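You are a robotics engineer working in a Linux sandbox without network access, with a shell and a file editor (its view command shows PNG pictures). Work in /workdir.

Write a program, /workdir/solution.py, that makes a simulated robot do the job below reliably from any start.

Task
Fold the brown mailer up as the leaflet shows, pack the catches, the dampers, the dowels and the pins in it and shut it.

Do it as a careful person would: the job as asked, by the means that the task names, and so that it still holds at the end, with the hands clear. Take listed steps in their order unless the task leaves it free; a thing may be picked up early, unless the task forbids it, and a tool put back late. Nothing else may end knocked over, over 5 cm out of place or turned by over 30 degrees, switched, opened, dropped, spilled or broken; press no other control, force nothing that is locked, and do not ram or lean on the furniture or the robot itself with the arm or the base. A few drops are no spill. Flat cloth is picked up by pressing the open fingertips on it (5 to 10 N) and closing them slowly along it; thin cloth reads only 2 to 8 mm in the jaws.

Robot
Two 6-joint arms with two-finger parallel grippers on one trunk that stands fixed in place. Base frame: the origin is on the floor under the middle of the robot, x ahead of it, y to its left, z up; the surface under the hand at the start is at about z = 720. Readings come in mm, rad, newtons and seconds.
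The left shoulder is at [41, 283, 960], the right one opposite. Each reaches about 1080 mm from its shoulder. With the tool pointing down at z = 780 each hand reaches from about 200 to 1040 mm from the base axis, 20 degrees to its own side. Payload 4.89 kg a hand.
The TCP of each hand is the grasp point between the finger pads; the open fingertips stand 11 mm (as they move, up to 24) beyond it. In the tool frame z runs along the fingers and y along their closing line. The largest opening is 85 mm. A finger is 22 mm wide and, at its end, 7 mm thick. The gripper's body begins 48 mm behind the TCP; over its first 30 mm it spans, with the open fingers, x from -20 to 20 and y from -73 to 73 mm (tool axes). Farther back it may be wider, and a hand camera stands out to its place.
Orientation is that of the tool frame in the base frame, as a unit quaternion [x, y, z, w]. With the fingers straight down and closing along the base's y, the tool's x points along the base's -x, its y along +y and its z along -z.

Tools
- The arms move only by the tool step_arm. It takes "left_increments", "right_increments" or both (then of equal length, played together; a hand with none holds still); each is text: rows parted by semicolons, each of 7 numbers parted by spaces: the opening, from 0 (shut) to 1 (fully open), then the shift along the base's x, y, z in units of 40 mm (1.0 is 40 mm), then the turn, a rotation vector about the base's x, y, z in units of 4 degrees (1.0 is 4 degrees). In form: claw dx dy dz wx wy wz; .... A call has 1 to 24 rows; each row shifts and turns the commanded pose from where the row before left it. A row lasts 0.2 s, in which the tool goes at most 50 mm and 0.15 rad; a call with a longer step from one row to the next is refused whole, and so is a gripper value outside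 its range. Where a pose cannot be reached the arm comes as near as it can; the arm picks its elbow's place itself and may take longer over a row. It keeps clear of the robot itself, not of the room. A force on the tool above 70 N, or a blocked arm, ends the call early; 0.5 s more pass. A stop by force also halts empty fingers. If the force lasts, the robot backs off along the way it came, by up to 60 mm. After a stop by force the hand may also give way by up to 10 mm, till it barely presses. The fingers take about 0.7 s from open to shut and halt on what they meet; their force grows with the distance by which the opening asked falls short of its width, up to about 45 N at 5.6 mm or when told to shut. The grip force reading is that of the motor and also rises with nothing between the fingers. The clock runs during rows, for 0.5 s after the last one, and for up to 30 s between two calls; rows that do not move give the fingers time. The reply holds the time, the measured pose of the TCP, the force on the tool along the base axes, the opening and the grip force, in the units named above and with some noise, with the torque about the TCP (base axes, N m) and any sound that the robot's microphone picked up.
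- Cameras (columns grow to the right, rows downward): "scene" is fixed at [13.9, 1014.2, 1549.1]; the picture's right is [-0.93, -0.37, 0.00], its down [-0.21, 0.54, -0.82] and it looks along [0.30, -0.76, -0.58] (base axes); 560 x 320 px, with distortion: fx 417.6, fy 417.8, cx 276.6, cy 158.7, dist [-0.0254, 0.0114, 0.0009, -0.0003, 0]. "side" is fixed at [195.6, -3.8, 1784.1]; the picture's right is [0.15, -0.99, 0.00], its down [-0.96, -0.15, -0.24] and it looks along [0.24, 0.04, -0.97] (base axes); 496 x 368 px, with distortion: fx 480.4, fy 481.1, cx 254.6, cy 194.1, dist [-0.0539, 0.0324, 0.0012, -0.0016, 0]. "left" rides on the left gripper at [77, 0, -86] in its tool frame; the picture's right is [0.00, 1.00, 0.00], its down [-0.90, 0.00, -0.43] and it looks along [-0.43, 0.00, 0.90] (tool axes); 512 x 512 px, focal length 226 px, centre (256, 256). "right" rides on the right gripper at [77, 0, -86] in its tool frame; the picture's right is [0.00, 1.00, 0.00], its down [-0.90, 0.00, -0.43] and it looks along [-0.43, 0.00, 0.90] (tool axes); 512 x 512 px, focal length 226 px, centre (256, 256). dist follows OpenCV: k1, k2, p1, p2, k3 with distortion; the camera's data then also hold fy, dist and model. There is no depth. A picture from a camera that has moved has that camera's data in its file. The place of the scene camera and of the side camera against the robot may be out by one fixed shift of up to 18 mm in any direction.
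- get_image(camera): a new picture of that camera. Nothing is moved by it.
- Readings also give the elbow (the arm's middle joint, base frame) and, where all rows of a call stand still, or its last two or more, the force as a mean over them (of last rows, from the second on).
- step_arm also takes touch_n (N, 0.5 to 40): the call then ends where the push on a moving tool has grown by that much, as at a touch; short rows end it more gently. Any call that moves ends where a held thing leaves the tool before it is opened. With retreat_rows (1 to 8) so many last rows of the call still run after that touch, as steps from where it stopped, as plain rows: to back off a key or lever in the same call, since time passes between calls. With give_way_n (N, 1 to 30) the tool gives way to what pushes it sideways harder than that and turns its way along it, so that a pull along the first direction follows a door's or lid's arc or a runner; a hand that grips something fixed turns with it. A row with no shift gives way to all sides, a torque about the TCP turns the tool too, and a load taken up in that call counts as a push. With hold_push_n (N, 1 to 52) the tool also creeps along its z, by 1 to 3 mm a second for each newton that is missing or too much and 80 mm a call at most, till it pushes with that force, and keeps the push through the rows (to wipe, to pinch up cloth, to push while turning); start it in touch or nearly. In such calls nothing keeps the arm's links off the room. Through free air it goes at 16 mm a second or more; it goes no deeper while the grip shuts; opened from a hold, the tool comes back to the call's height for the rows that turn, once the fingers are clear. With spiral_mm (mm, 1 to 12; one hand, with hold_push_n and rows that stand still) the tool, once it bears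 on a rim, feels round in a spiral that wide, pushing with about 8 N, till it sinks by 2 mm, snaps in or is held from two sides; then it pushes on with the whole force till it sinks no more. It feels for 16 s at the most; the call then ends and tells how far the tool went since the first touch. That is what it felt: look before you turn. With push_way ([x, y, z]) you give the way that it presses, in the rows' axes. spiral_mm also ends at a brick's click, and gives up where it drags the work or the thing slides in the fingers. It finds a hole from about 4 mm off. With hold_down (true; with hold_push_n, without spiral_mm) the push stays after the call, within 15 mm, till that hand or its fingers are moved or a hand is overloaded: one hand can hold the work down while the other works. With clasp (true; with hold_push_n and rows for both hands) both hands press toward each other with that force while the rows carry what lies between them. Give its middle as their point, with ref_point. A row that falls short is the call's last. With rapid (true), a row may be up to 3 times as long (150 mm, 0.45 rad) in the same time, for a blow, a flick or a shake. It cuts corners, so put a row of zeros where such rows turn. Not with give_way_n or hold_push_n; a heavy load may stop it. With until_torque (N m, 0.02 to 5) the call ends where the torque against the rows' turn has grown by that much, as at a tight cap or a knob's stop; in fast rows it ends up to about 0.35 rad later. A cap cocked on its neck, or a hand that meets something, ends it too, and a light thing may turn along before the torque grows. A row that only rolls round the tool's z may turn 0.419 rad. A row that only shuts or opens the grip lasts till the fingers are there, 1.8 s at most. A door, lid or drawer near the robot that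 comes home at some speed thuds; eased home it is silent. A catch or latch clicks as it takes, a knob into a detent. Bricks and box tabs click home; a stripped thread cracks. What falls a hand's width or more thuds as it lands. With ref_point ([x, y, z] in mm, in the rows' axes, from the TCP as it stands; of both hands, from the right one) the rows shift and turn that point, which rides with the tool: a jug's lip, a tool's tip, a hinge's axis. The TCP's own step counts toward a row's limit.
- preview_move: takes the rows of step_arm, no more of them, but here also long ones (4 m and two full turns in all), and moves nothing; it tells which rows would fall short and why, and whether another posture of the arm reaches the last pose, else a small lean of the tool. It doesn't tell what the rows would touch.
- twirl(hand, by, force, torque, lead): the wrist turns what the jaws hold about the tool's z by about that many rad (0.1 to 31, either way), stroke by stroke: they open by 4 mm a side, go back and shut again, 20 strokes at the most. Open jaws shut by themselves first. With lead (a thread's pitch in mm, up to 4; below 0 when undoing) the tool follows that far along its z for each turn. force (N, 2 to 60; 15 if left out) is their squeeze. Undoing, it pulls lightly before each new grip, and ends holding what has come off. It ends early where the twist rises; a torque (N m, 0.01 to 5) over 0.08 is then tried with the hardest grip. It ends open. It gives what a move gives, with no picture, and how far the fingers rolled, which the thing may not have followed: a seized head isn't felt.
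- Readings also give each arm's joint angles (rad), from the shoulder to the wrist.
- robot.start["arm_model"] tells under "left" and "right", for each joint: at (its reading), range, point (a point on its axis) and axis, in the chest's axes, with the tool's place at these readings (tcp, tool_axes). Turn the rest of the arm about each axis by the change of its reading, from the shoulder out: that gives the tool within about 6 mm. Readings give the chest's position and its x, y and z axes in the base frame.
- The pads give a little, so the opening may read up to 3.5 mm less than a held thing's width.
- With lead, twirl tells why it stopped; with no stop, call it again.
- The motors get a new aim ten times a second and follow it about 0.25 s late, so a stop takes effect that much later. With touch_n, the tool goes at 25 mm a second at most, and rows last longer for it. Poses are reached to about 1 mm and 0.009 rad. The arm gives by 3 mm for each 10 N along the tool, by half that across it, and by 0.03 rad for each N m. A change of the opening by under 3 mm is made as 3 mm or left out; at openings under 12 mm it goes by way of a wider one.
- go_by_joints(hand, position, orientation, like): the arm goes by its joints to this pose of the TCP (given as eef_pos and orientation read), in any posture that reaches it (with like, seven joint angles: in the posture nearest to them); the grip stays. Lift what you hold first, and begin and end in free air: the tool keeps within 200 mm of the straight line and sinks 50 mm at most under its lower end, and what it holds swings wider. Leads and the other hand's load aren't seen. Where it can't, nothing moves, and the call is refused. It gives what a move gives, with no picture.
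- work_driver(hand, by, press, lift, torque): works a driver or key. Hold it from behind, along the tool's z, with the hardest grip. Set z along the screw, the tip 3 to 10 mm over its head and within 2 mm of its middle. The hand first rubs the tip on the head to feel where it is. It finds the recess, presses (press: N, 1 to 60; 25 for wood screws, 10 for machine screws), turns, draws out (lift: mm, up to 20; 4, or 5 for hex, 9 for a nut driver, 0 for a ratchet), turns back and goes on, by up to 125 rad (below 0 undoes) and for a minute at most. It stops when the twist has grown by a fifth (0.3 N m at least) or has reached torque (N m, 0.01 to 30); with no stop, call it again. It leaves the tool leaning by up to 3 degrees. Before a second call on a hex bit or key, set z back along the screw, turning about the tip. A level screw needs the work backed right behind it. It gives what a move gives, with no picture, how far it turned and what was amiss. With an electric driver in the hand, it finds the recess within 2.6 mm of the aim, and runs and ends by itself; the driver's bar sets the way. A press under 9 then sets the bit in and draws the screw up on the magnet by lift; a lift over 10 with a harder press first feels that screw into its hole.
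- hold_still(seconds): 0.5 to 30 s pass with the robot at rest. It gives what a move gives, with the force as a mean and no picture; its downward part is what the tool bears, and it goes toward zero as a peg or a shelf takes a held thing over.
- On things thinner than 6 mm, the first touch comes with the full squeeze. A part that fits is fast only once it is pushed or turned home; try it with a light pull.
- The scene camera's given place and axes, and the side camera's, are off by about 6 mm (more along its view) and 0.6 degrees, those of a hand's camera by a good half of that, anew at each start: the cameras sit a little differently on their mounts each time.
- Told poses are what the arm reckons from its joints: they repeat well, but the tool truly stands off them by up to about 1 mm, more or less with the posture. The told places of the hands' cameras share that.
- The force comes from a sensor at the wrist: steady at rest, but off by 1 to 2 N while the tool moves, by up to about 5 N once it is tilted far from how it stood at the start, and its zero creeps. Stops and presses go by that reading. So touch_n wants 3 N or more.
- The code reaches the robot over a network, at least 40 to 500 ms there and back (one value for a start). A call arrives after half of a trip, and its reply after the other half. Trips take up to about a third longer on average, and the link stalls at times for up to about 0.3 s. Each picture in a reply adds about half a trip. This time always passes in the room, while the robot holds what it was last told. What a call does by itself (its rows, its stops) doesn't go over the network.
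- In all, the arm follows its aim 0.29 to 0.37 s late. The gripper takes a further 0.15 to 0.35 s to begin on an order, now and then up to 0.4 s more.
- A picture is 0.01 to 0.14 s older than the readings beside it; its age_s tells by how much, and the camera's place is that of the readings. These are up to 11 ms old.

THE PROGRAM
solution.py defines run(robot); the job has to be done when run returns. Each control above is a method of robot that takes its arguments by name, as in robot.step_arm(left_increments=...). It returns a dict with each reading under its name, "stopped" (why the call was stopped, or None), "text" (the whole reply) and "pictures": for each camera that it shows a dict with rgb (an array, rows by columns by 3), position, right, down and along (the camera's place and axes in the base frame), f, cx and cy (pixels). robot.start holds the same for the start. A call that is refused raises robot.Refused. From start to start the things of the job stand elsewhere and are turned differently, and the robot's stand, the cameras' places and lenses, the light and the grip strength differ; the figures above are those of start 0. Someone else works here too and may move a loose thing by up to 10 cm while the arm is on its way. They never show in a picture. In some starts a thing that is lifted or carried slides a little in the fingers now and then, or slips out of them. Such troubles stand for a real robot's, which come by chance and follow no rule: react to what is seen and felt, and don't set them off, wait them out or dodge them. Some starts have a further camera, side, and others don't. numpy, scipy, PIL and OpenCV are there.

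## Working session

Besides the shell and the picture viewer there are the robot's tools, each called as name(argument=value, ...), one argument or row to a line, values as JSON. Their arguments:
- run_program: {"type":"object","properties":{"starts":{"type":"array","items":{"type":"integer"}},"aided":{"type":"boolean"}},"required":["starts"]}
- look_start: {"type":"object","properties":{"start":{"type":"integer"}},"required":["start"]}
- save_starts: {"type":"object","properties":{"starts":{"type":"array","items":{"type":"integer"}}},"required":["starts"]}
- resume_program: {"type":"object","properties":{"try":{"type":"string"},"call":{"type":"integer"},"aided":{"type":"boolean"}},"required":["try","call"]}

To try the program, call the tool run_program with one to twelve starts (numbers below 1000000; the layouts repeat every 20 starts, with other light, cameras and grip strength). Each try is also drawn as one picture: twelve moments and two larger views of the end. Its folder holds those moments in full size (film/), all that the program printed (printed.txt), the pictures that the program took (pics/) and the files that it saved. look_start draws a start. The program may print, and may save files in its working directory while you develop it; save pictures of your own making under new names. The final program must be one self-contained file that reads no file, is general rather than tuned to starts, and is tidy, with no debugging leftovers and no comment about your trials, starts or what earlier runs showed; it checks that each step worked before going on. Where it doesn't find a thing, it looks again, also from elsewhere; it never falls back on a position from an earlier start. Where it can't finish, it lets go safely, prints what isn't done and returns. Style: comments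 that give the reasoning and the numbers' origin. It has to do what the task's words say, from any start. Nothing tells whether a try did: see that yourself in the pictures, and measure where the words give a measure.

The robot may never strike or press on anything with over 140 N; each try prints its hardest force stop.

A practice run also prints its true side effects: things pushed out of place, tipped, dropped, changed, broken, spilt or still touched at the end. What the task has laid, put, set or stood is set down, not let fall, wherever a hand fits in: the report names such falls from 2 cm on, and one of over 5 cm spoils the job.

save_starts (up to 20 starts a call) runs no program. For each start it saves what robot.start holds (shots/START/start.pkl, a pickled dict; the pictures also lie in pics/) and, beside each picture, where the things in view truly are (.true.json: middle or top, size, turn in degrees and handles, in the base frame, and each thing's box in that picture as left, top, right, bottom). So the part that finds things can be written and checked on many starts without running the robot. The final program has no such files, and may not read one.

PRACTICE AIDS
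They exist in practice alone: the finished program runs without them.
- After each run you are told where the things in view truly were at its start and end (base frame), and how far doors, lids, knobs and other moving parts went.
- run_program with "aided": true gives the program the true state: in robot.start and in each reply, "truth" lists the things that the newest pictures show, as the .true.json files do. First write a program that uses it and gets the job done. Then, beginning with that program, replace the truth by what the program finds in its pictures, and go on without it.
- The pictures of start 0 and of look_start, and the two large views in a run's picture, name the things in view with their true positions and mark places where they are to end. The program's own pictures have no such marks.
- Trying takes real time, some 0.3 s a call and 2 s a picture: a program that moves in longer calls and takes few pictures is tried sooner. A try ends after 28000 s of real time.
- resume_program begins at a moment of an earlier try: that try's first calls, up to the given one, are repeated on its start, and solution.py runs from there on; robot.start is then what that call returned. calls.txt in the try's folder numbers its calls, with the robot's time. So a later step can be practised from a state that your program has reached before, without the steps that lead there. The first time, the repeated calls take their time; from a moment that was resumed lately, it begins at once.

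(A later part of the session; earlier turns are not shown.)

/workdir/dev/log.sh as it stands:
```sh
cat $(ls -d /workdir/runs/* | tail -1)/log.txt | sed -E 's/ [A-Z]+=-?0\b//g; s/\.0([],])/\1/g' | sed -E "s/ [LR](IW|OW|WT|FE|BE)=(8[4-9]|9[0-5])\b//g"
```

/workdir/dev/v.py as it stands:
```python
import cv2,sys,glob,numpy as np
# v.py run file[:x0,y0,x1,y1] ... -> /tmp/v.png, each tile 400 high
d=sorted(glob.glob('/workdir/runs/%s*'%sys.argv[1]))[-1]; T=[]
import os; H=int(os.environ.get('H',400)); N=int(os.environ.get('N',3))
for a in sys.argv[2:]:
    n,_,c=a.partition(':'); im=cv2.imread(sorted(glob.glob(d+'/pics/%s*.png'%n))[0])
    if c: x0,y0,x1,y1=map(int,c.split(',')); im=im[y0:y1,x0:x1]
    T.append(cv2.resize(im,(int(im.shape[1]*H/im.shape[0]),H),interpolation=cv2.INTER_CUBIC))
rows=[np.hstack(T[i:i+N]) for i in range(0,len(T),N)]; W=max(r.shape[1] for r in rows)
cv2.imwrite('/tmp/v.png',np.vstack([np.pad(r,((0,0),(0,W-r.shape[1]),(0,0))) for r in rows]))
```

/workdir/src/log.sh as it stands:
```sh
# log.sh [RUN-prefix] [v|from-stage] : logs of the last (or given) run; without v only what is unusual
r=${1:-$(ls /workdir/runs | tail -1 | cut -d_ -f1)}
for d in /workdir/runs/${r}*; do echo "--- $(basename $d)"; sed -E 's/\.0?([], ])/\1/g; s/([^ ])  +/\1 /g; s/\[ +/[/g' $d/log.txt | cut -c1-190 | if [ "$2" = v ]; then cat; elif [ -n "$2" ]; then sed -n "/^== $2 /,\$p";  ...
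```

run_program(
  starts=[22,24,26,33,36,37],
  aided=true,
)

```text
start 22: the program ran to its end; ended at 794 s after 316 calls; force stops 0; side effects: none; picture: runs/062_start22/film.png
truly, at the start (base frame, mm): brown mailer middle [589.0, 59.0, 721.0], turned 138.0 degrees; catches middle [547.0, 315.0, 729.0], turned 77.0 degrees; brown mailer inside top [587.0, 56.0, 723.0], turned 138.0 degrees; dampers middle [689.0, 275.0, 729.0], turned -37.0 degrees; dowels middle [546.0, -398.0, 729.0], turned -127.0 degrees; pins middle [628.0, -331.0, 729.0], turned -77.0 degrees; brown mailer left lid wing middle [561.0, -133.0, 721.0], turned to 0.0 degrees (shut 90.0, open 0.0); brown mailer left back ear middle [624.0, -79.0, 721.0], turned to 0.0 degrees (shut 90.0, open 0.0); brown mailer tuck flap middle [431.0, -118.0, 721.0], turned to -0.0 degrees (shut 90.0, open 0.0); brown mailer lid middle [482.0, -61.0, 721.0], turned to -0.0 degrees (shut 90.0, open 0.0); brown mailer left inner wall middle [729.0, -65.0, 721.0], turned to 0.0 degrees (shut 90.0, open 0.0); brown mailer left wall top middle [706.0, -45.0, 721.0], turned to 0.0 degrees (shut 90.0, open 0.0); brown mailer back wall middle [535.0, -2.0, 721.0], turned to -0.0 degrees (shut 90.0, open 0.0); brown mailer right front ear middle [554.0, 198.0, 721.0], turned to -0.0 degrees (shut 90.0, open 0.0); brown mailer left outer wall middle [683.0, -25.0, 721.0], turned to -0.0 degrees (shut 90.0, open 0.0); brown mailer front wall middle [644.0, 120.0, 721.0], turned to 0.0 degrees (shut 90.0, open 0.0)
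truly, at the end (base frame, mm): brown mailer middle [515.0, 5.0, 721.0], turned -92.0 degrees; catches middle [495.0, 42.0, 732.0], turned 87.0 degrees; brown mailer left wall top middle [518.0, 100.0, 777.0], turned to 89.5 degrees (shut 90.0, open 0.0); brown mailer right wall top middle [511.0, -90.0, 777.0], turned to 87.8 degrees (shut 90.0, open 0.0); brown mailer left outer wall middle [518.0, 104.0, 749.0], turned to 89.5 degrees (shut 90.0, open 0.0); brown mailer right outer wall middle [511.0, -93.0, 749.0], turned to 89.5 degrees (shut 90.0, open 0.0); brown mailer left inner wall middle [518.0, 97.0, 750.0], turned to 89.8 degrees (shut 90.0, open 0.0); brown mailer left lid wing middle [518.0, 92.0, 754.0], turned to 91.5 degrees (shut 90.0, open 0.0); brown mailer right inner wall middle [511.0, -86.0, 750.0], turned to 91.5 degrees (shut 90.0, open 0.0); brown mailer right lid wing middle [512.0, -77.0, 755.0], turned to 103.3 degrees (shut 90.0, open 0.0); brown mailer back wall middle [568.0, 3.0, 749.0], turned to 91.4 degrees (shut 90.0, open 0.0); brown mailer lid middle [515.0, 5.0, 774.0], turned to 91.1 degrees (shut 90.0, open 0.0); brown mailer tuck flap middle [463.0, 7.0, 748.0], turned to 88.4 degrees (shut 90.0, open 0.0); brown mailer front wall middle [460.0, 7.0, 749.0], turned to 89.1 degrees (shut 90.0, open 0.0); mailer leaflet middle [919.0, 81.0, 853.0], turned -75.0 degrees
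truly, parts that move: brown mailer left lid wing turns from 90 (shut) to 0 (open) degrees: 0 at the start, 0 to 168.4 on the way, 91.5 at the end; brown mailer left back ear turns from 90 (shut) to 0 (open) degrees: 0 at the start, 0 to 164.2 on the way, 89.5 at the end; brown mailer tuck flap turns from 90 (shut) to 0 (open) degrees: -0 at the start, -0.6 to 115.1 on the way, 88.4 at the end; brown mailer lid turns from 90 (shut) to 0 (open) degrees: -0 at the start, -1.5 to 91.1 on the way, 91.1 at the end; brown mailer left inner wall turns from 90 (shut) to 0 (open) degrees: 0 at the start, 0 to 109.4 on the way, 89.8 at the end; brown mailer left wall top turns from 90 (shut) to 0 (open) degrees: 0 at the start, 0 to 99.4 on the way, 89.5 at the end; brown mailer back wall turns from 90 (shut) to 0 (open) degrees: -0 at the start, -0 to 133.6 on the way, 91.4 at the end; brown mailer right front ear turns from 90 (shut) to 0 (open) degrees: -0 at the start, -0.1 to 163.5 on the way, 90 at the end

start 24: the program ran to its end; ended at 858 s after 329 calls; force stops 0; side effects: none; picture: runs/062_start24/film.png
truly, at the start (base frame, mm): brown mailer middle [511.0, -73.0, 721.0], turned -80.0 degrees; catches middle [450.0, 235.0, 729.0], turned 142.0 degrees; brown mailer inside top [515.0, -72.0, 723.0], turned -80.0 degrees; dampers middle [744.0, 174.0, 729.0], turned -170.0 degrees; dowels middle [652.0, -251.0, 729.0], turned 2.0 degrees; pins middle [537.0, -405.0, 729.0], turned 90.0 degrees; brown mailer left inner wall middle [479.0, 112.0, 721.0], turned to 0.0 degrees (shut 90.0, open 0.0); brown mailer left back ear middle [570.0, 58.0, 721.0], turned to 0.0 degrees (shut 90.0, open 0.0); brown mailer left lid wing middle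 [653.0, 61.0, 721.0], turned to 0.0 degrees (shut 90.0, open 0.0); brown mailer left wall top middle [484.0, 82.0, 721.0], turned to 0.0 degrees (shut 90.0, open 0.0); brown mailer left outer wall middle [490.0, 51.0, 721.0], turned to -0.0 degrees (shut 90.0, open 0.0); brown mailer right inner wall middle [544.0, -257.0, 721.0], turned to 0.0 degrees (shut 90.0, open 0.0); brown mailer right wall top middle [539.0, -227.0, 721.0], turned to 0.0 degrees (shut 90.0, open 0.0); brown mailer right outer wall middle [533.0, -197.0, 721.0], turned to -0.0 degrees (shut 90.0, open 0.0); brown mailer left front ear middle [412.0, 30.0, 721.0], turned to -0.0 degrees (shut 90.0, open 0.0); brown mailer right back ear middle [611.0, -175.0, 721.0], turned to 0.0 degrees (shut 90.0, open 0.0)
truly, at the end (base frame, mm): brown mailer middle [493.0, 7.0, 721.0], turned -90.0 degrees; brown mailer left wall top middle [494.0, 102.0, 776.0], turned to 92.8 degrees (shut 90.0, open 0.0); brown mailer right wall top middle [493.0, -88.0, 777.0], turned to 86.9 degrees (shut 90.0, open 0.0); brown mailer left outer wall middle [494.0, 106.0, 749.0], turned to 89.5 degrees (shut 90.0, open 0.0); brown mailer right outer wall middle [493.0, -91.0, 749.0], turned to 89.5 degrees (shut 90.0, open 0.0); brown mailer left inner wall middle [494.0, 99.0, 749.0], turned to 86.4 degrees (shut 90.0, open 0.0); brown mailer left lid wing middle [494.0, 93.0, 754.0], turned to 92.6 degrees (shut 90.0, open 0.0); brown mailer right inner wall middle [493.0, -84.0, 750.0], turned to 92.4 degrees (shut 90.0, open 0.0); brown mailer right lid wing middle [493.0, -75.0, 755.0], turned to 103.3 degrees (shut 90.0, open 0.0); brown mailer back wall middle [547.0, 7.0, 749.0], turned to 91.3 degrees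 (shut 90.0, open 0.0); brown mailer lid middle [494.0, 7.0, 774.0], turned to 90.9 degrees (shut 90.0, open 0.0); brown mailer tuck flap middle [442.0, 8.0, 748.0], turned to 88.6 degrees (shut 90.0, open 0.0); brown mailer front wall middle [439.0, 8.0, 749.0], turned to 89.1 degrees (shut 90.0, open 0.0); mailer leaflet middle [939.0, -147.0, 853.0], turned -98.0 degrees
truly, parts that move: brown mailer left inner wall turns from 90 (shut) to 0 (open) degrees: 0 at the start, 0 to 106.2 on the way, 86.4 at the end; brown mailer left back ear turns from 90 (shut) to 0 (open) degrees: 0 at the start, 0 to 162.5 on the way, 89.5 at the end; brown mailer left lid wing turns from 90 (shut) to 0 (open) degrees: 0 at the start, 0 to 169.5 on the way, 92.6 at the end; brown mailer left wall top turns from 90 (shut) to 0 (open) degrees: 0 at the start, 0 to 99.3 on the way, 92.8 at the end; brown mailer left outer wall turns from 90 (shut) to 0 (open) degrees: -0 at the start, -0.2 to 90.5 on the way, 89.5 at the end; brown mailer right inner wall turns from 90 (shut) to 0 (open) degrees: 0 at the start, 0 to 109.3 on the way, 92.4 at the end; brown mailer right wall top turns from 90 (shut) to 0 (open) degrees: 0 at the start, 0 to 98.9 on the way, 86.9 at the end; brown mailer right outer wall turns from 90 (shut) to 0 (open) degrees: -0 at the start, -0.3 to 90.5 on the way, 89.5 at the end

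start 26: the program ran to its end; ended at 751 s after 301 calls; force stops 0; side effects: none; picture: runs/062_start26/film.png
truly, at the start (base frame, mm): brown mailer middle [492.0, 56.0, 721.0], turned -60.0 degrees; catches middle [671.0, 322.0, 729.0], turned -42.0 degrees; brown mailer inside top [495.0, 58.0, 723.0], turned -60.0 degrees; dampers middle [468.0, 431.0, 729.0], turned -145.0 degrees; dowels middle [718.0, -94.0, 729.0], turned 144.0 degrees; pins middle [520.0, -360.0, 729.0], turned -132.0 degrees; brown mailer right wall top middle [569.0, -80.0, 721.0], turned to 0.0 degrees (shut 90.0, open 0.0); brown mailer right inner wall middle [584.0, -107.0, 721.0], turned to 0.0 degrees (shut 90.0, open 0.0); brown mailer right outer wall middle [554.0, -54.0, 721.0], turned to -0.0 degrees (shut 90.0, open 0.0); brown mailer right front ear middle [481.0, -87.0, 721.0], turned to -0.0 degrees (shut 90.0, open 0.0); brown mailer left lid wing middle [580.0, 229.0, 721.0], turned to 0.0 degrees (shut 90.0, open 0.0); brown mailer right back ear middle [620.0, -8.0, 721.0], turned to 0.0 degrees (shut 90.0, open 0.0); mailer leaflet middle [865.0, 179.0, 853.0], turned -80.0 degrees; brown mailer tuck flap middle [699.0, 173.0, 721.0], turned to -0.0 degrees (shut 90.0, open 0.0); brown mailer left back ear middle [503.0, 199.0, 721.0], turned to 0.0 degrees (shut 90.0, open 0.0); brown mailer lid middle [632.0, 136.0, 721.0], turned to -0.0 degrees (shut 90.0, open 0.0)
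truly, at the end (base frame, mm): brown mailer middle [488.0, 9.0, 721.0], turned -89.0 degrees; catches middle [468.0, 43.0, 732.0], turned -88.0 degrees; brown mailer right wall top middle [489.0, -86.0, 777.0], turned to 85.2 degrees (shut 90.0, open 0.0); brown mailer left wall top middle [486.0, 104.0, 777.0], turned to 87.0 degrees (shut 90.0, open 0.0); brown mailer right outer wall middle [489.0, -90.0, 749.0], turned to 89.5 degrees (shut 90.0, open 0.0); brown mailer left outer wall middle [486.0, 107.0, 749.0], turned to 89.5 degrees (shut 90.0, open 0.0); brown mailer right inner wall middle [489.0, -83.0, 750.0], turned to 94.0 degrees (shut 90.0, open 0.0); brown mailer left inner wall middle [486.0, 100.0, 750.0], turned to 92.2 degrees (shut 90.0, open 0.0); brown mailer left lid wing middle [486.0, 95.0, 755.0], turned to 92.1 degrees (shut 90.0, open 0.0); brown mailer right lid wing middle [489.0, -74.0, 755.0], turned to 103.3 degrees (shut 90.0, open 0.0); brown mailer back wall middle [541.0, 10.0, 749.0], turned to 91.4 degrees (shut 90.0, open 0.0); brown mailer lid middle [488.0, 9.0, 775.0], turned to 90.5 degrees (shut 90.0, open 0.0); brown mailer tuck flap middle [436.0, 8.0, 749.0], turned to 89.1 degrees (shut 90.0, open 0.0); brown mailer front wall middle [433.0, 8.0, 749.0], turned to 89.1 degrees (shut 90.0, open 0.0); mailer leaflet middle [865.0, 179.0, 853.0], turned -80.0 degrees
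truly, parts that move: brown mailer right wall top turns from 90 (shut) to 0 (open) degrees: 0 at the start, 0 to 92.9 on the way, 85.2 at the end; brown mailer right inner wall turns from 90 (shut) to 0 (open) degrees: 0 at the start, 0 to 109.5 on the way, 94 at the end; brown mailer right outer wall turns from 90 (shut) to 0 (open) degrees: -0 at the start, -0.3 to 90.5 on the way, 89.5 at the end; brown mailer right front ear turns from 90 (shut) to 0 (open) degrees: -0 at the start, -0.4 to 164.2 on the way, 90 at the end; brown mailer left lid wing turns from 90 (shut) to 0 (open) degrees: 0 at the start, 0 to 168.9 on the way, 92.1 at the end; brown mailer right back ear turns from 90 (shut) to 0 (open) degrees: 0 at the start, -0.1 to 163.1 on the way, 89.5 at the end; brown mailer tuck flap turns from 90 (shut) to 0 (open) degrees: -0 at the start, -1.9 to 113.8 on the way, 89.1 at the end; brown mailer left back ear turns from 90 (shut) to 0 (open) degrees: 0 at the start, 0 to 162.6 on the way, 89.5 at the end

start 33: the program ran to its end; ended at 866 s after 285 calls; force stops 0; side effects: none; picture: runs/062_start33/film.png
truly, at the start (base frame, mm): brown mailer middle [580.0, 91.0, 721.0], turned -87.0 degrees; catches middle [541.0, 448.0, 729.0], turned 121.0 degrees; brown mailer inside top [584.0, 91.0, 723.0], turned -87.0 degrees; dampers middle [685.0, 297.0, 729.0], turned 63.0 degrees; dowels middle [486.0, -141.0, 729.0], turned 131.0 degrees; pins middle [677.0, -207.0, 729.0], turned 136.0 degrees; brown mailer left inner wall middle [571.0, 278.0, 721.0], turned to 0.0 degrees (shut 90.0, open 0.0); brown mailer left wall top middle [573.0, 248.0, 721.0], turned to 0.0 degrees (shut 90.0, open 0.0); brown mailer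 left front ear middle [495.0, 206.0, 721.0], turned to -0.0 degrees (shut 90.0, open 0.0); brown mailer left outer wall middle [574.0, 217.0, 721.0], turned to -0.0 degrees (shut 90.0, open 0.0); brown mailer left back ear middle [655.0, 213.0, 721.0], turned to 0.0 degrees (shut 90.0, open 0.0); brown mailer right inner wall middle [589.0, -96.0, 721.0], turned to 0.0 degrees (shut 90.0, open 0.0); brown mailer right wall top middle [588.0, -66.0, 721.0], turned to 0.0 degrees (shut 90.0, open 0.0); brown mailer right front ear middle [506.0, -31.0, 721.0], turned to -0.0 degrees (shut 90.0, open 0.0); brown mailer right outer wall middle [586.0, -35.0, 721.0], turned to -0.0 degrees (shut 90.0, open 0.0); brown mailer front wall middle [499.0, 87.0, 721.0], turned to 0.0 degrees (shut 90.0, open 0.0)
truly, at the end (base frame, mm): brown mailer middle [508.0, 8.0, 721.0], turned -90.0 degrees; brown mailer right wall top middle [508.0, -88.0, 777.0], turned to 87.3 degrees (shut 90.0, open 0.0); brown mailer left wall top middle [508.0, 103.0, 777.0], turned to 90.5 degrees (shut 90.0, open 0.0); brown mailer right outer wall middle [508.0, -91.0, 749.0], turned to 89.5 degrees (shut 90.0, open 0.0); brown mailer left outer wall middle [508.0, 106.0, 749.0], turned to 89.5 degrees (shut 90.0, open 0.0); brown mailer right inner wall middle [508.0, -84.0, 750.0], turned to 92.0 degrees (shut 90.0, open 0.0); brown mailer left inner wall middle [508.0, 99.0, 749.0], turned to 88.8 degrees (shut 90.0, open 0.0); brown mailer left lid wing middle [508.0, 93.0, 755.0], turned to 94.3 degrees (shut 90.0, open 0.0); brown mailer right lid wing middle [508.0, -75.0, 756.0], turned to 103.3 degrees (shut 90.0, open 0.0); brown mailer back wall middle [561.0, 8.0, 749.0], turned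 to 91.3 degrees (shut 90.0, open 0.0); brown mailer lid middle [508.0, 8.0, 775.0], turned to 90.2 degrees (shut 90.0, open 0.0); brown mailer tuck flap middle [457.0, 7.0, 750.0], turned to 89.4 degrees (shut 90.0, open 0.0); brown mailer front wall middle [454.0, 7.0, 749.0], turned to 89.1 degrees (shut 90.0, open 0.0); mailer leaflet middle [966.0, -56.0, 853.0], turned -87.0 degrees
truly, parts that move: brown mailer left inner wall turns from 90 (shut) to 0 (open) degrees: 0 at the start, 0 to 109.4 on the way, 88.8 at the end; brown mailer left wall top turns from 90 (shut) to 0 (open) degrees: 0 at the start, 0 to 99.3 on the way, 90.5 at the end; brown mailer left front ear turns from 90 (shut) to 0 (open) degrees: -0 at the start, -0.4 to 166.2 on the way, 89.5 at the end; brown mailer left outer wall turns from 90 (shut) to 0 (open) degrees: -0 at the start, -0.1 to 90.5 on the way, 89.5 at the end; brown mailer left back ear turns from 90 (shut) to 0 (open) degrees: 0 at the start, 0 to 165.4 on the way, 89.5 at the end; brown mailer right inner wall turns from 90 (shut) to 0 (open) degrees: 0 at the start, 0 to 109.5 on the way, 92 at the end; brown mailer right wall top turns from 90 (shut) to 0 (open) degrees: 0 at the start, 0 to 99.3 on the way, 87.3 at the end; brown mailer right front ear turns from 90 (shut) to 0 (open) degrees: -0 at the start, -0.4 to 165.3 on the way, 89.9 at the end

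start 36: the program ran to its end; ended at 755 s after 305 calls; force stops 0; side effects: none; picture: runs/062_start36/film.png
truly, at the start (base frame, mm): brown mailer middle [559.0, 10.0, 721.0], turned -37.0 degrees; catches middle [546.0, 341.0, 729.0], turned -102.0 degrees; brown mailer inside top [561.0, 14.0, 723.0], turned -37.0 degrees; dampers middle [450.0, 293.0, 729.0], turned 59.0 degrees; dowels middle [597.0, -386.0, 729.0], turned 50.0 degrees; pins middle [458.0, -285.0, 729.0], turned 98.0 degrees; brown mailer left lid wing middle [571.0, 204.0, 721.0], turned to 0.0 degrees (shut 90.0, open 0.0); brown mailer lid middle [656.0, 139.0, 721.0], turned to -0.0 degrees (shut 90.0, open 0.0); brown mailer tuck flap middle [702.0, 200.0, 721.0], turned to -0.0 degrees (shut 90.0, open 0.0); brown mailer right front ear middle [605.0, -125.0, 721.0], turned to -0.0 degrees (shut 90.0, open 0.0); brown mailer left back ear middle [512.0, 146.0, 721.0], turned to 0.0 degrees (shut 90.0, open 0.0); brown mailer back wall middle [608.0, 76.0, 721.0], turned to -0.0 degrees (shut 90.0, open 0.0); brown mailer right wall top middle [684.0, -84.0, 721.0], turned to 0.0 degrees (shut 90.0, open 0.0); brown mailer right inner wall middle [708.0, -102.0, 721.0], turned to 0.0 degrees (shut 90.0, open 0.0); brown mailer right outer wall middle [659.0, -65.0, 721.0], turned to -0.0 degrees (shut 90.0, open 0.0); brown mailer right lid wing middle [742.0, 76.0, 721.0], turned to 0.0 degrees (shut 90.0, open 0.0)
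truly, at the end (base frame, mm): brown mailer middle [529.0, 58.0, 721.0], turned -85.0 degrees; catches middle [505.0, 85.0, 732.0], turned -85.0 degrees; brown mailer inside top [533.0, 58.0, 723.0], turned -85.0 degrees; dampers middle [551.0, 85.0, 732.0], turned 91.0 degrees; dowels middle [500.0, 7.0, 732.0], turned 95.0 degrees; pins middle [519.0, -38.0, 787.0], turned 89.0 degrees; brown mailer tuck flap middle [537.0, 58.0, 897.0], turned to 0.4 degrees (shut 90.0, open 0.0); brown mailer lid middle [564.0, 60.0, 826.0], turned to 20.2 degrees (shut 90.0, open 0.0); brown mailer left lid wing middle [555.0, 167.0, 826.0], turned to 0.2 degrees (shut 90.0, open 0.0); brown mailer right lid wing middle [572.0, -46.0, 827.0], turned to -1.1 degrees (shut 90.0, open 0.0); brown mailer back wall middle [582.0, 62.0, 749.0], turned to 90.3 degrees (shut 90.0, open 0.0); brown mailer left wall top middle [521.0, 153.0, 776.0], turned to 90.5 degrees (shut 90.0, open 0.0); brown mailer left inner wall middle [521.0, 149.0, 749.0], turned to 88.7 degrees (shut 90.0, open 0.0); brown mailer right wall top middle [536.0, -37.0, 776.0], turned to 90.8 degrees (shut 90.0, open 0.0); brown mailer left outer wall middle [521.0, 156.0, 749.0], turned to 89.5 degrees (shut 90.0, open 0.0); brown mailer front wall middle [475.0, 53.0, 749.0], turned to 89.8 degrees (shut 90.0, open 0.0)
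truly, parts that move: brown mailer left lid wing turns from 90 (shut) to 0 (open) degrees: 0 at the start, 0 to 0.2 on the way, 0.2 at the end; brown mailer lid turns from 90 (shut) to 0 (open) degrees: -0 at the start, -0 to 20.2 on the way, 20.2 at the end; brown mailer tuck flap turns from 90 (shut) to 0 (open) degrees: -0 at the start, -1.8 to 0.4 on the way, 0.4 at the end; brown mailer right front ear turns from 90 (shut) to 0 (open) degrees: -0 at the start, -0 to 166.1 on the way, 89.5 at the end; brown mailer left back ear turns from 90 (shut) to 0 (open) degrees: 0 at the start, 0 to 164.7 on the way, 89.5 at the end; brown mailer back wall turns from 90 (shut) to 0 (open) degrees: -0 at the start, -0 to 135.2 on the way, 90.3 at the end; brown mailer right wall top turns from 90 (shut) to 0 (open) degrees: 0 at the start, 0 to 98.8 on the way, 90.8 at the end; brown mailer right inner wall turns from 90 (shut) to 0 (open) degrees: 0 at the start, 0 to 110.3 on the way, 88.5 at the end

start 37: the program ran to its end; ended at 853 s after 304 calls; force stops 0; side effects: none; picture: runs/062_start37/film.png
truly, at the start (base frame, mm): brown mailer middle [491.0, -11.0, 721.0], turned -71.0 degrees; catches middle [522.0, 333.0, 729.0], turned -180.0 degrees; brown mailer inside top [495.0, -10.0, 723.0], turned -71.0 degrees; dampers middle [439.0, 423.0, 729.0], turned -17.0 degrees; dowels middle [385.0, -286.0, 729.0], turned 106.0 degrees; pins middle [616.0, -252.0, 729.0], turned 153.0 degrees; brown mailer right inner wall middle [553.0, -188.0, 721.0], turned to 0.0 degrees (shut 90.0, open 0.0); brown mailer right wall top middle [543.0, -159.0, 721.0], turned to 0.0 degrees (shut 90.0, open 0.0); brown mailer right outer wall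 middle [533.0, -130.0, 721.0], turned to -0.0 degrees (shut 90.0, open 0.0); brown mailer right back ear middle [606.0, -96.0, 721.0], turned to 0.0 degrees (shut 90.0, open 0.0); brown mailer left lid wing middle [609.0, 144.0, 721.0], turned to 0.0 degrees (shut 90.0, open 0.0); brown mailer right front ear middle [455.0, -149.0, 721.0], turned to -0.0 degrees (shut 90.0, open 0.0); brown mailer right lid wing middle [680.0, -58.0, 721.0], turned to 0.0 degrees (shut 90.0, open 0.0); brown mailer left back ear middle [528.0, 127.0, 721.0], turned to 0.0 degrees (shut 90.0, open 0.0); brown mailer back wall middle [568.0, 16.0, 721.0], turned to -0.0 degrees (shut 90.0, open 0.0); brown mailer tuck flap middle [716.0, 68.0, 721.0], turned to -0.0 degrees (shut 90.0, open 0.0)
truly, at the end (base frame, mm): brown mailer middle [478.0, 2.0, 721.0], turned -91.0 degrees; brown mailer left wall top middle [480.0, 97.0, 777.0], turned to 87.3 degrees (shut 90.0, open 0.0); brown mailer right wall top middle [477.0, -94.0, 777.0], turned to 87.0 degrees (shut 90.0, open 0.0); brown mailer left outer wall middle [480.0, 100.0, 749.0], turned to 89.5 degrees (shut 90.0, open 0.0); brown mailer right outer wall middle [477.0, -97.0, 749.0], turned to 89.5 degrees (shut 90.0, open 0.0); brown mailer left inner wall middle [479.0, 93.0, 750.0], turned to 92.0 degrees (shut 90.0, open 0.0); brown mailer left lid wing middle [480.0, 87.0, 754.0], turned to 93.3 degrees (shut 90.0, open 0.0); brown mailer right inner wall middle [477.0, -90.0, 750.0], turned to 92.2 degrees (shut 90.0, open 0.0); brown mailer right lid wing middle [478.0, -81.0, 755.0], turned to 103.3 degrees (shut 90.0, open 0.0); brown mailer back wall middle [532.0, 1.0, 749.0], turned to 91.4 degrees (shut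 90.0, open 0.0); brown mailer lid middle [479.0, 2.0, 774.0], turned to 91.1 degrees (shut 90.0, open 0.0); brown mailer tuck flap middle [427.0, 2.0, 748.0], turned to 88.4 degrees (shut 90.0, open 0.0); brown mailer front wall middle [424.0, 2.0, 749.0], turned to 89.1 degrees (shut 90.0, open 0.0); mailer leaflet middle [862.0, 30.0, 853.0], turned -90.0 degrees
truly, parts that move: brown mailer right inner wall turns from 90 (shut) to 0 (open) degrees: 0 at the start, 0 to 109.5 on the way, 92.2 at the end; brown mailer right wall top turns from 90 (shut) to 0 (open) degrees: 0 at the start, 0 to 98.8 on the way, 87 at the end; brown mailer right outer wall turns from 90 (shut) to 0 (open) degrees: -0 at the start, -0.3 to 90.5 on the way, 89.5 at the end; brown mailer right back ear turns from 90 (shut) to 0 (open) degrees: 0 at the start, -0.2 to 164 on the way, 89.5 at the end; brown mailer left lid wing turns from 90 (shut) to 0 (open) degrees: 0 at the start, 0 to 168.2 on the way, 93.3 at the end; brown mailer right front ear turns from 90 (shut) to 0 (open) degrees: -0 at the start, -0.4 to 164.4 on the way, 90 at the end; brown mailer right lid wing turns from 90 (shut) to 0 (open) degrees: 0 at the start, 0 to 172 on the way, 103.3 at the end; brown mailer left back ear turns from 90 (shut) to 0 (open) degrees: 0 at the start, 0 to 160.9 on the way, 89.5 at the end
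```

```bash
cd /workdir; sed -i 's/|^\\\[.\*\\\[\\\]"/|^\\[.*\\[\\]|^\\[.* 12 ?\\] 0$|rock (9|1[01]) .*FW8[3-9]|deeper .*RWT(9[5-9]|10)|clamp .*IW1[01]|bent .*TF1(0[89]|1)| in .*L6"/' src/log.sh; sh src/log.sh | cut -c1-170
```

```text
--- 062_start22
SNAG the right ears: did not get hold of the front wall.
#99 snag [-0.7 3 0.2] FW84
#146 rock 9 [0.5 0.4 0.1] 
SNAG packing the dampers: lost the dampers.
#231 snag [-0.4 -2.4 0.3] 
shows dampers 0.39 [4.2 -3.8]
The mailer is folded, packed and shut.
--- 062_start24
#116 rock 16 [-3.3 -1.9 -0.2] FW74
#122 look [491.2 15 -90.4] ag 0.53 [1.8 -2.8 0.1] Li-9 Ro34 | FW90 RIW7 ROW28 RWT14
#122 look [554.5 41 -118.1] ag 0.23 [-24.8 60.3 -27.6] 
SNAG raising the right side: the mailer is not where and as it should be.
#127 snag 6 [-18.5 1.8 0 ] 
#134 look [497.8 13 -90.1] ag 0.77 [-0 -1.2 -0.1] Fr67 Rbe80 
#139 look [485.5 -0.4 -89.8] ag 0.74 [-0.7 -2.2 -0.1] 
#144 rock 16 [-4.9 -0 0.2] FW74
#161 rock 10 [1.7 0.6 -0.3] 
shows dampers 0.43 [-2 -0]
SNAG packing the dowels: lost the dowels.
#256 snag [-0.2 1.6 0.1] 
The mailer is folded, packed and shut.
--- 062_start26
#116 rock 10 [-1.3 -0.4 0.4] FW82 LOW6
#133 rock 9 [0.5 -0 0 ] 
#156 deeper [-0.3 4 0.3] FW83 RBE90 RFE90 RIW41 ROW90 RWT87
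SNAG packing the pins: lost the pins.
#241 snag [-1.1 -0.3 0.1] 
The mailer is folded, packed and shut.
--- 062_start33
#139 rock 10 [1.4 -0.6 0.1] 
The mailer is folded, packed and shut.
--- 062_start36
#133 rock 9 [1.7 -0.3 0.2] 
shows catches 0.46 [-2 -0]
shows dampers 0.49 [0 -4]
SNAG packing the dowels: lost the dowels.
#228 snag [-0.1 0.7 0.3] 
[0.9 -1.6 22 ] 38
[-1.6 -0.6 67 ] 0
#264 look [511 12.9 -90.7] ag 0.24 [43.3 -21.3 -5.4] | L20 RWT91
#264 look [527.4 57.3 -85.5] ag 0.67 [0.4 -1.3 -0.2] 
SNAG the wings and the flap: did not get hold of the lid.
#271 snag [-0.3 1.3 0.3] 
#278 look [527.8 57.9 -85.4] ag 0.67 [-0.1 -1 -0.1] Ba108 Fl7 | RIW88
#281 look [527.9 57.9 -85.3] ag 0.69 [-0 -1 -0.1] 
SNAG the wings and the flap: did not get hold of the lid.
#288 snag [0.2 0.8 0 ] 
#295 look [527.9 57.9 -85.2] ag 0.69 [-0 -1 -0] 
#298 look [528 58 -85.2] ag 0.68 [-0.2 -0.8 -0 ] 
SNAG the wings and the flap: did not get hold of the lid.
#305 snag [0.4 0.6 0 ] 
Not done: the wings and the flap
--- 062_start37
#133 rock 8 [1.2 0.2 -0.3] FW87
#184 clamp [0.6 -0.6 -0.2] LBE90 LIW99 LOW90 LWT82
shows catches 0.45 [-2 -0.1]
SNAG packing the dampers: lost the dampers.
#218 snag [-1.3 1.3 0.2] 
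shows dampers 0.48 [0 0]
The mailer is folded, packed and shut.
```

```bash
cd /workdir; for s in 22 24 26 36 37; do sh src/log.sh 062_start$s 9 | grep -B3 -A3 "lost the" | cut -c1-130; echo; done; sh src/log.sh 062_start36 11 | head -30;  sh src/log.sh 062_start22 4 | head -6; sh src/log.sh 062_start24 5 | head -4
```

```text
#221 dampers [691.4 275.2 -38.7] q 0.84 0.94 [-1.8 -1.7 9 1.7 0 ]
grip dampers 70.5 17.8
NOTE #225 ['r20 (left hand): the held thing left the tool]
SNAG packing the dampers: lost the dampers.
#231 snag [-0.4 -2.4 0.3] 
#238 look [506.3 -0.8 -93.1] ag 0.97 [0.6 2.5 -0.3] 
#246 dampers [508.6 192.7 -92.8] q 0.88 0.94 [-1.2 -2.6 9 -0.2 0 ]

#246 dowels [674.5 -294.7 90.1] q 0.90 0.93 [-2.3 -1.5 9 -0.1 0 ]
grip dowels 55.2 22.4
NOTE #250 ['r16 (right hand): the held thing left the tool]
SNAG packing the dowels: lost the dowels.
#256 snag [-0.2 1.6 0.1] 
#263 look [485.5 1.1 -91.5] ag 0.95 [0.2 -1.7 -0.1] 
#270 dowels [477.2 -212.8 88.8] q 0.91 0.93 [-2.2 -0.8 9 0.2 0 ]

#231 pins [526.1 -404.6 -90.8] q 1.03 0.92 [0.4 -0.1 9 0.8 0 ]
grip pins 52 22.3
NOTE #235 ['r11 (right hand): the held thing left the tool]
SNAG packing the pins: lost the pins.
#241 snag [-1.1 -0.3 0.1] 
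#248 look [480.9 -3.9 -90.9] ag 0.97 [1.1 0.3 -0.1] 
#252 pins [500 -314 -90.7] q 0.98 0.92 [1 1 9 -0.3 0 ]

#218 dowels [596.8 -385 50.3] q 0.95 0.93 [-0.6 -0.9 9 -0.3 0 ]
grip dowels 55.2 23.3
NOTE #222 ['r17 (right hand): the held thing left the tool]
SNAG packing the dowels: lost the dowels.
#228 snag [-0.1 0.7 0.3] 
#235 look [496 2.6 -90.7] ag 0.94 [0.3 -0.8 -0.2] 
#243 dowels [482.9 -174.3 89.4] q 0.91 0.93 [-0.7 -0.1 9 -0.4 0 ]

#208 dampers [439.1 422.2 -17.8] q 0.85 0.94 [-0.3 0.8 9 0.8 0 ]
grip dampers 70.5 30.9
NOTE #212 ['r14 (left hand): the held thing left the tool]
SNAG packing the dampers: lost the dampers.
#218 snag [-1.3 1.3 0.2] 
#225 look [471.5 -6 -91.9] ag 0.97 [1.3 -1.4 -0.3] 
#234 dampers [450.5 285.9 -55.3] q 0.87 0.94 [-1.2 0.2 9 0.3 0 ]

--- 062_start36
== 11 packing the dowels at call 216
#218 dowels [596.8 -385 50.3] q 0.95 0.93 [-0.6 -0.9 9 -0.3 0 ]
grip dowels 55.2 23.3
NOTE #222 ['r17 (right hand): the held thing left the tool]
SNAG packing the dowels: lost the dowels.
#228 snag [-0.1 0.7 0.3] 
#235 look [496 2.6 -90.7] ag 0.94 [0.3 -0.8 -0.2] 
#243 dowels [482.9 -174.3 89.4] q 0.91 0.93 [-0.7 -0.1 9 -0.4 0 ]
grip dowels 55.2 23.7
  r put [-0.8 0.3 2.5] F [-1 1 5] 55.2
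shows dowels 0.64 [-0.1 8 ]
[0.9 -1.6 22 ] 38
== 12 packing the pins at call 250
#253 pins [477.1 -423.1 90.4] q 0.93 0.92 [-0.9 0.1 9 -0.4 0 ]
grip pins 52.1 24.3
  r put [-1.9 1.4 11.3] F [-0 -1 24] 52.4
shows pins 0.99 [7.9 6.1]
[-1.6 -0.6 67 ] 0
== 13 the wings and the flap at call 261
#264 look [511 12.9 -90.7] ag 0.24 [43.3 -21.3 -5.4] | L20 RWT91
#264 look [527.4 57.3 -85.5] ag 0.67 [0.4 -1.3 -0.2] 
  l lid [0.8 -0.1 0.2] F [0 0 -1] 0.0
SNAG the wings and the flap: did not get hold of the lid.
#271 snag [-0.3 1.3 0.3] 
#278 look [527.8 57.9 -85.4] ag 0.67 [-0.1 -1 -0.1] Ba108 Fl7 | RIW88
#281 look [527.9 57.9 -85.3] ag 0.69 [-0 -1 -0.1] 
  l lid [-0.1 0.3 -0.2] F [0 0 -1] 0.0
SNAG the wings and the flap: did not get hold of the lid.
#288 snag [0.2 0.8 0 ] 
--- 062_start22
== 4 the right ears at call 87
#92 look [496.9 -7.1 -89.5] ag 0.97 [0.2 2.9 -0.5] Fr66 
  l front wall [0.7 -0 1.1] F [0 -1 3] 6.3
SNAG the right ears: did not get hold of the front wall.
#99 snag [-0.7 3 0.2] FW84
--- 062_start24
== 5 raising the right side at call 104
#109 look [491.8 -2 -90.3] ag 0.94 [-0 -1.2 -0.3] Fr67 
  l front wall [0 0.4 1.7] F [-0 -0 2] 2.8
```

```bash
cd /workdir; ls runs/062_start36/pics/*.png | tail -42 | xargs -n1 basename | tr '\n' ' '; sed -n 243,263p runs/062_start36/calls.txt | tr '\n' ';'
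```

```text
250_left.png 258_left.png 260_right.png 267_left.png 268_right.png 269_scene.png 270_side.png 271_scene.png 277_left.png 278_right.png 280_right.png 283_left.png 284_right.png 286_right.png 294_right.png 297_right.png 306_right.png 308_left.png 309_right.png 312_left.png 313_right.png 314_scene.png 315_side.png 316_scene.png 322_left.png 323_right.png 325_left.png 326_right.png 329_left.png 330_right.png 331_scene.png 332_side.png 333_scene.png 339_left.png 340_right.png 342_left.png 343_right.png 346_left.png 347_right.png 348_scene.png 349_side.png 350_scene.png 243 630.8 s get_image;244 633.5 s step_arm;245 636.1 s step_arm;246 638.5 s step_arm;247 643.5 s step_arm;248 646.3 s step_arm;249 650.9 s step_arm;250 651.1 s get_image;251 656.9 s step_arm;252 658.5 s step_arm;253 658.7 s get_image;254 661.3 s step_arm;255 664.0 s step_arm;256 666.1 s step_arm;257 671.8 s step_arm;258 673.6 s step_arm;259 676.9 s step_arm;260 681.5 s step_arm;261 681.7 s get_image;262 686.8 s step_arm;263 687.0 s get_image;
```

```bash
cd /workdir; rm -f /tmp/v.png; H=380 N=3 python3 dev/v.py 062_start36 258 294 306 308:100,30,400,330 309:100,30,400,330 315:120,60,380,320;  sh src/log.sh 062_start36 9 | head -14
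```

```text
--- 062_start36
== 9 packing the catches at call 190
#195 look [496.2 2.8 -90.7] ag 0.93 [0.2 -0.7 -0.2] | LWT91
#197 catches [598.1 335.9 -89.9] q 0.93 0.94 [-0.1 0.9 9 -0.1 0 ]
grip catches 66.1 24.6
  l put [-1 0.5 -0.3] F [-0 -0 -1] 66.1
shows catches 0.46 [-2 -0]
[-1 0.4 12 ] 0
== 10 packing the dampers at call 205
#208 dampers [476.8 416.3 89.7] q 0.92 0.94 [-0.3 -1.3 9 0.3 0 ]
grip dampers 70 24.0
  l put [0.6 -0.3 -0.5] F [-1 0 -0] 70.0
shows dampers 0.49 [0 -4]
[0.5 0.4 12 ] 0
```

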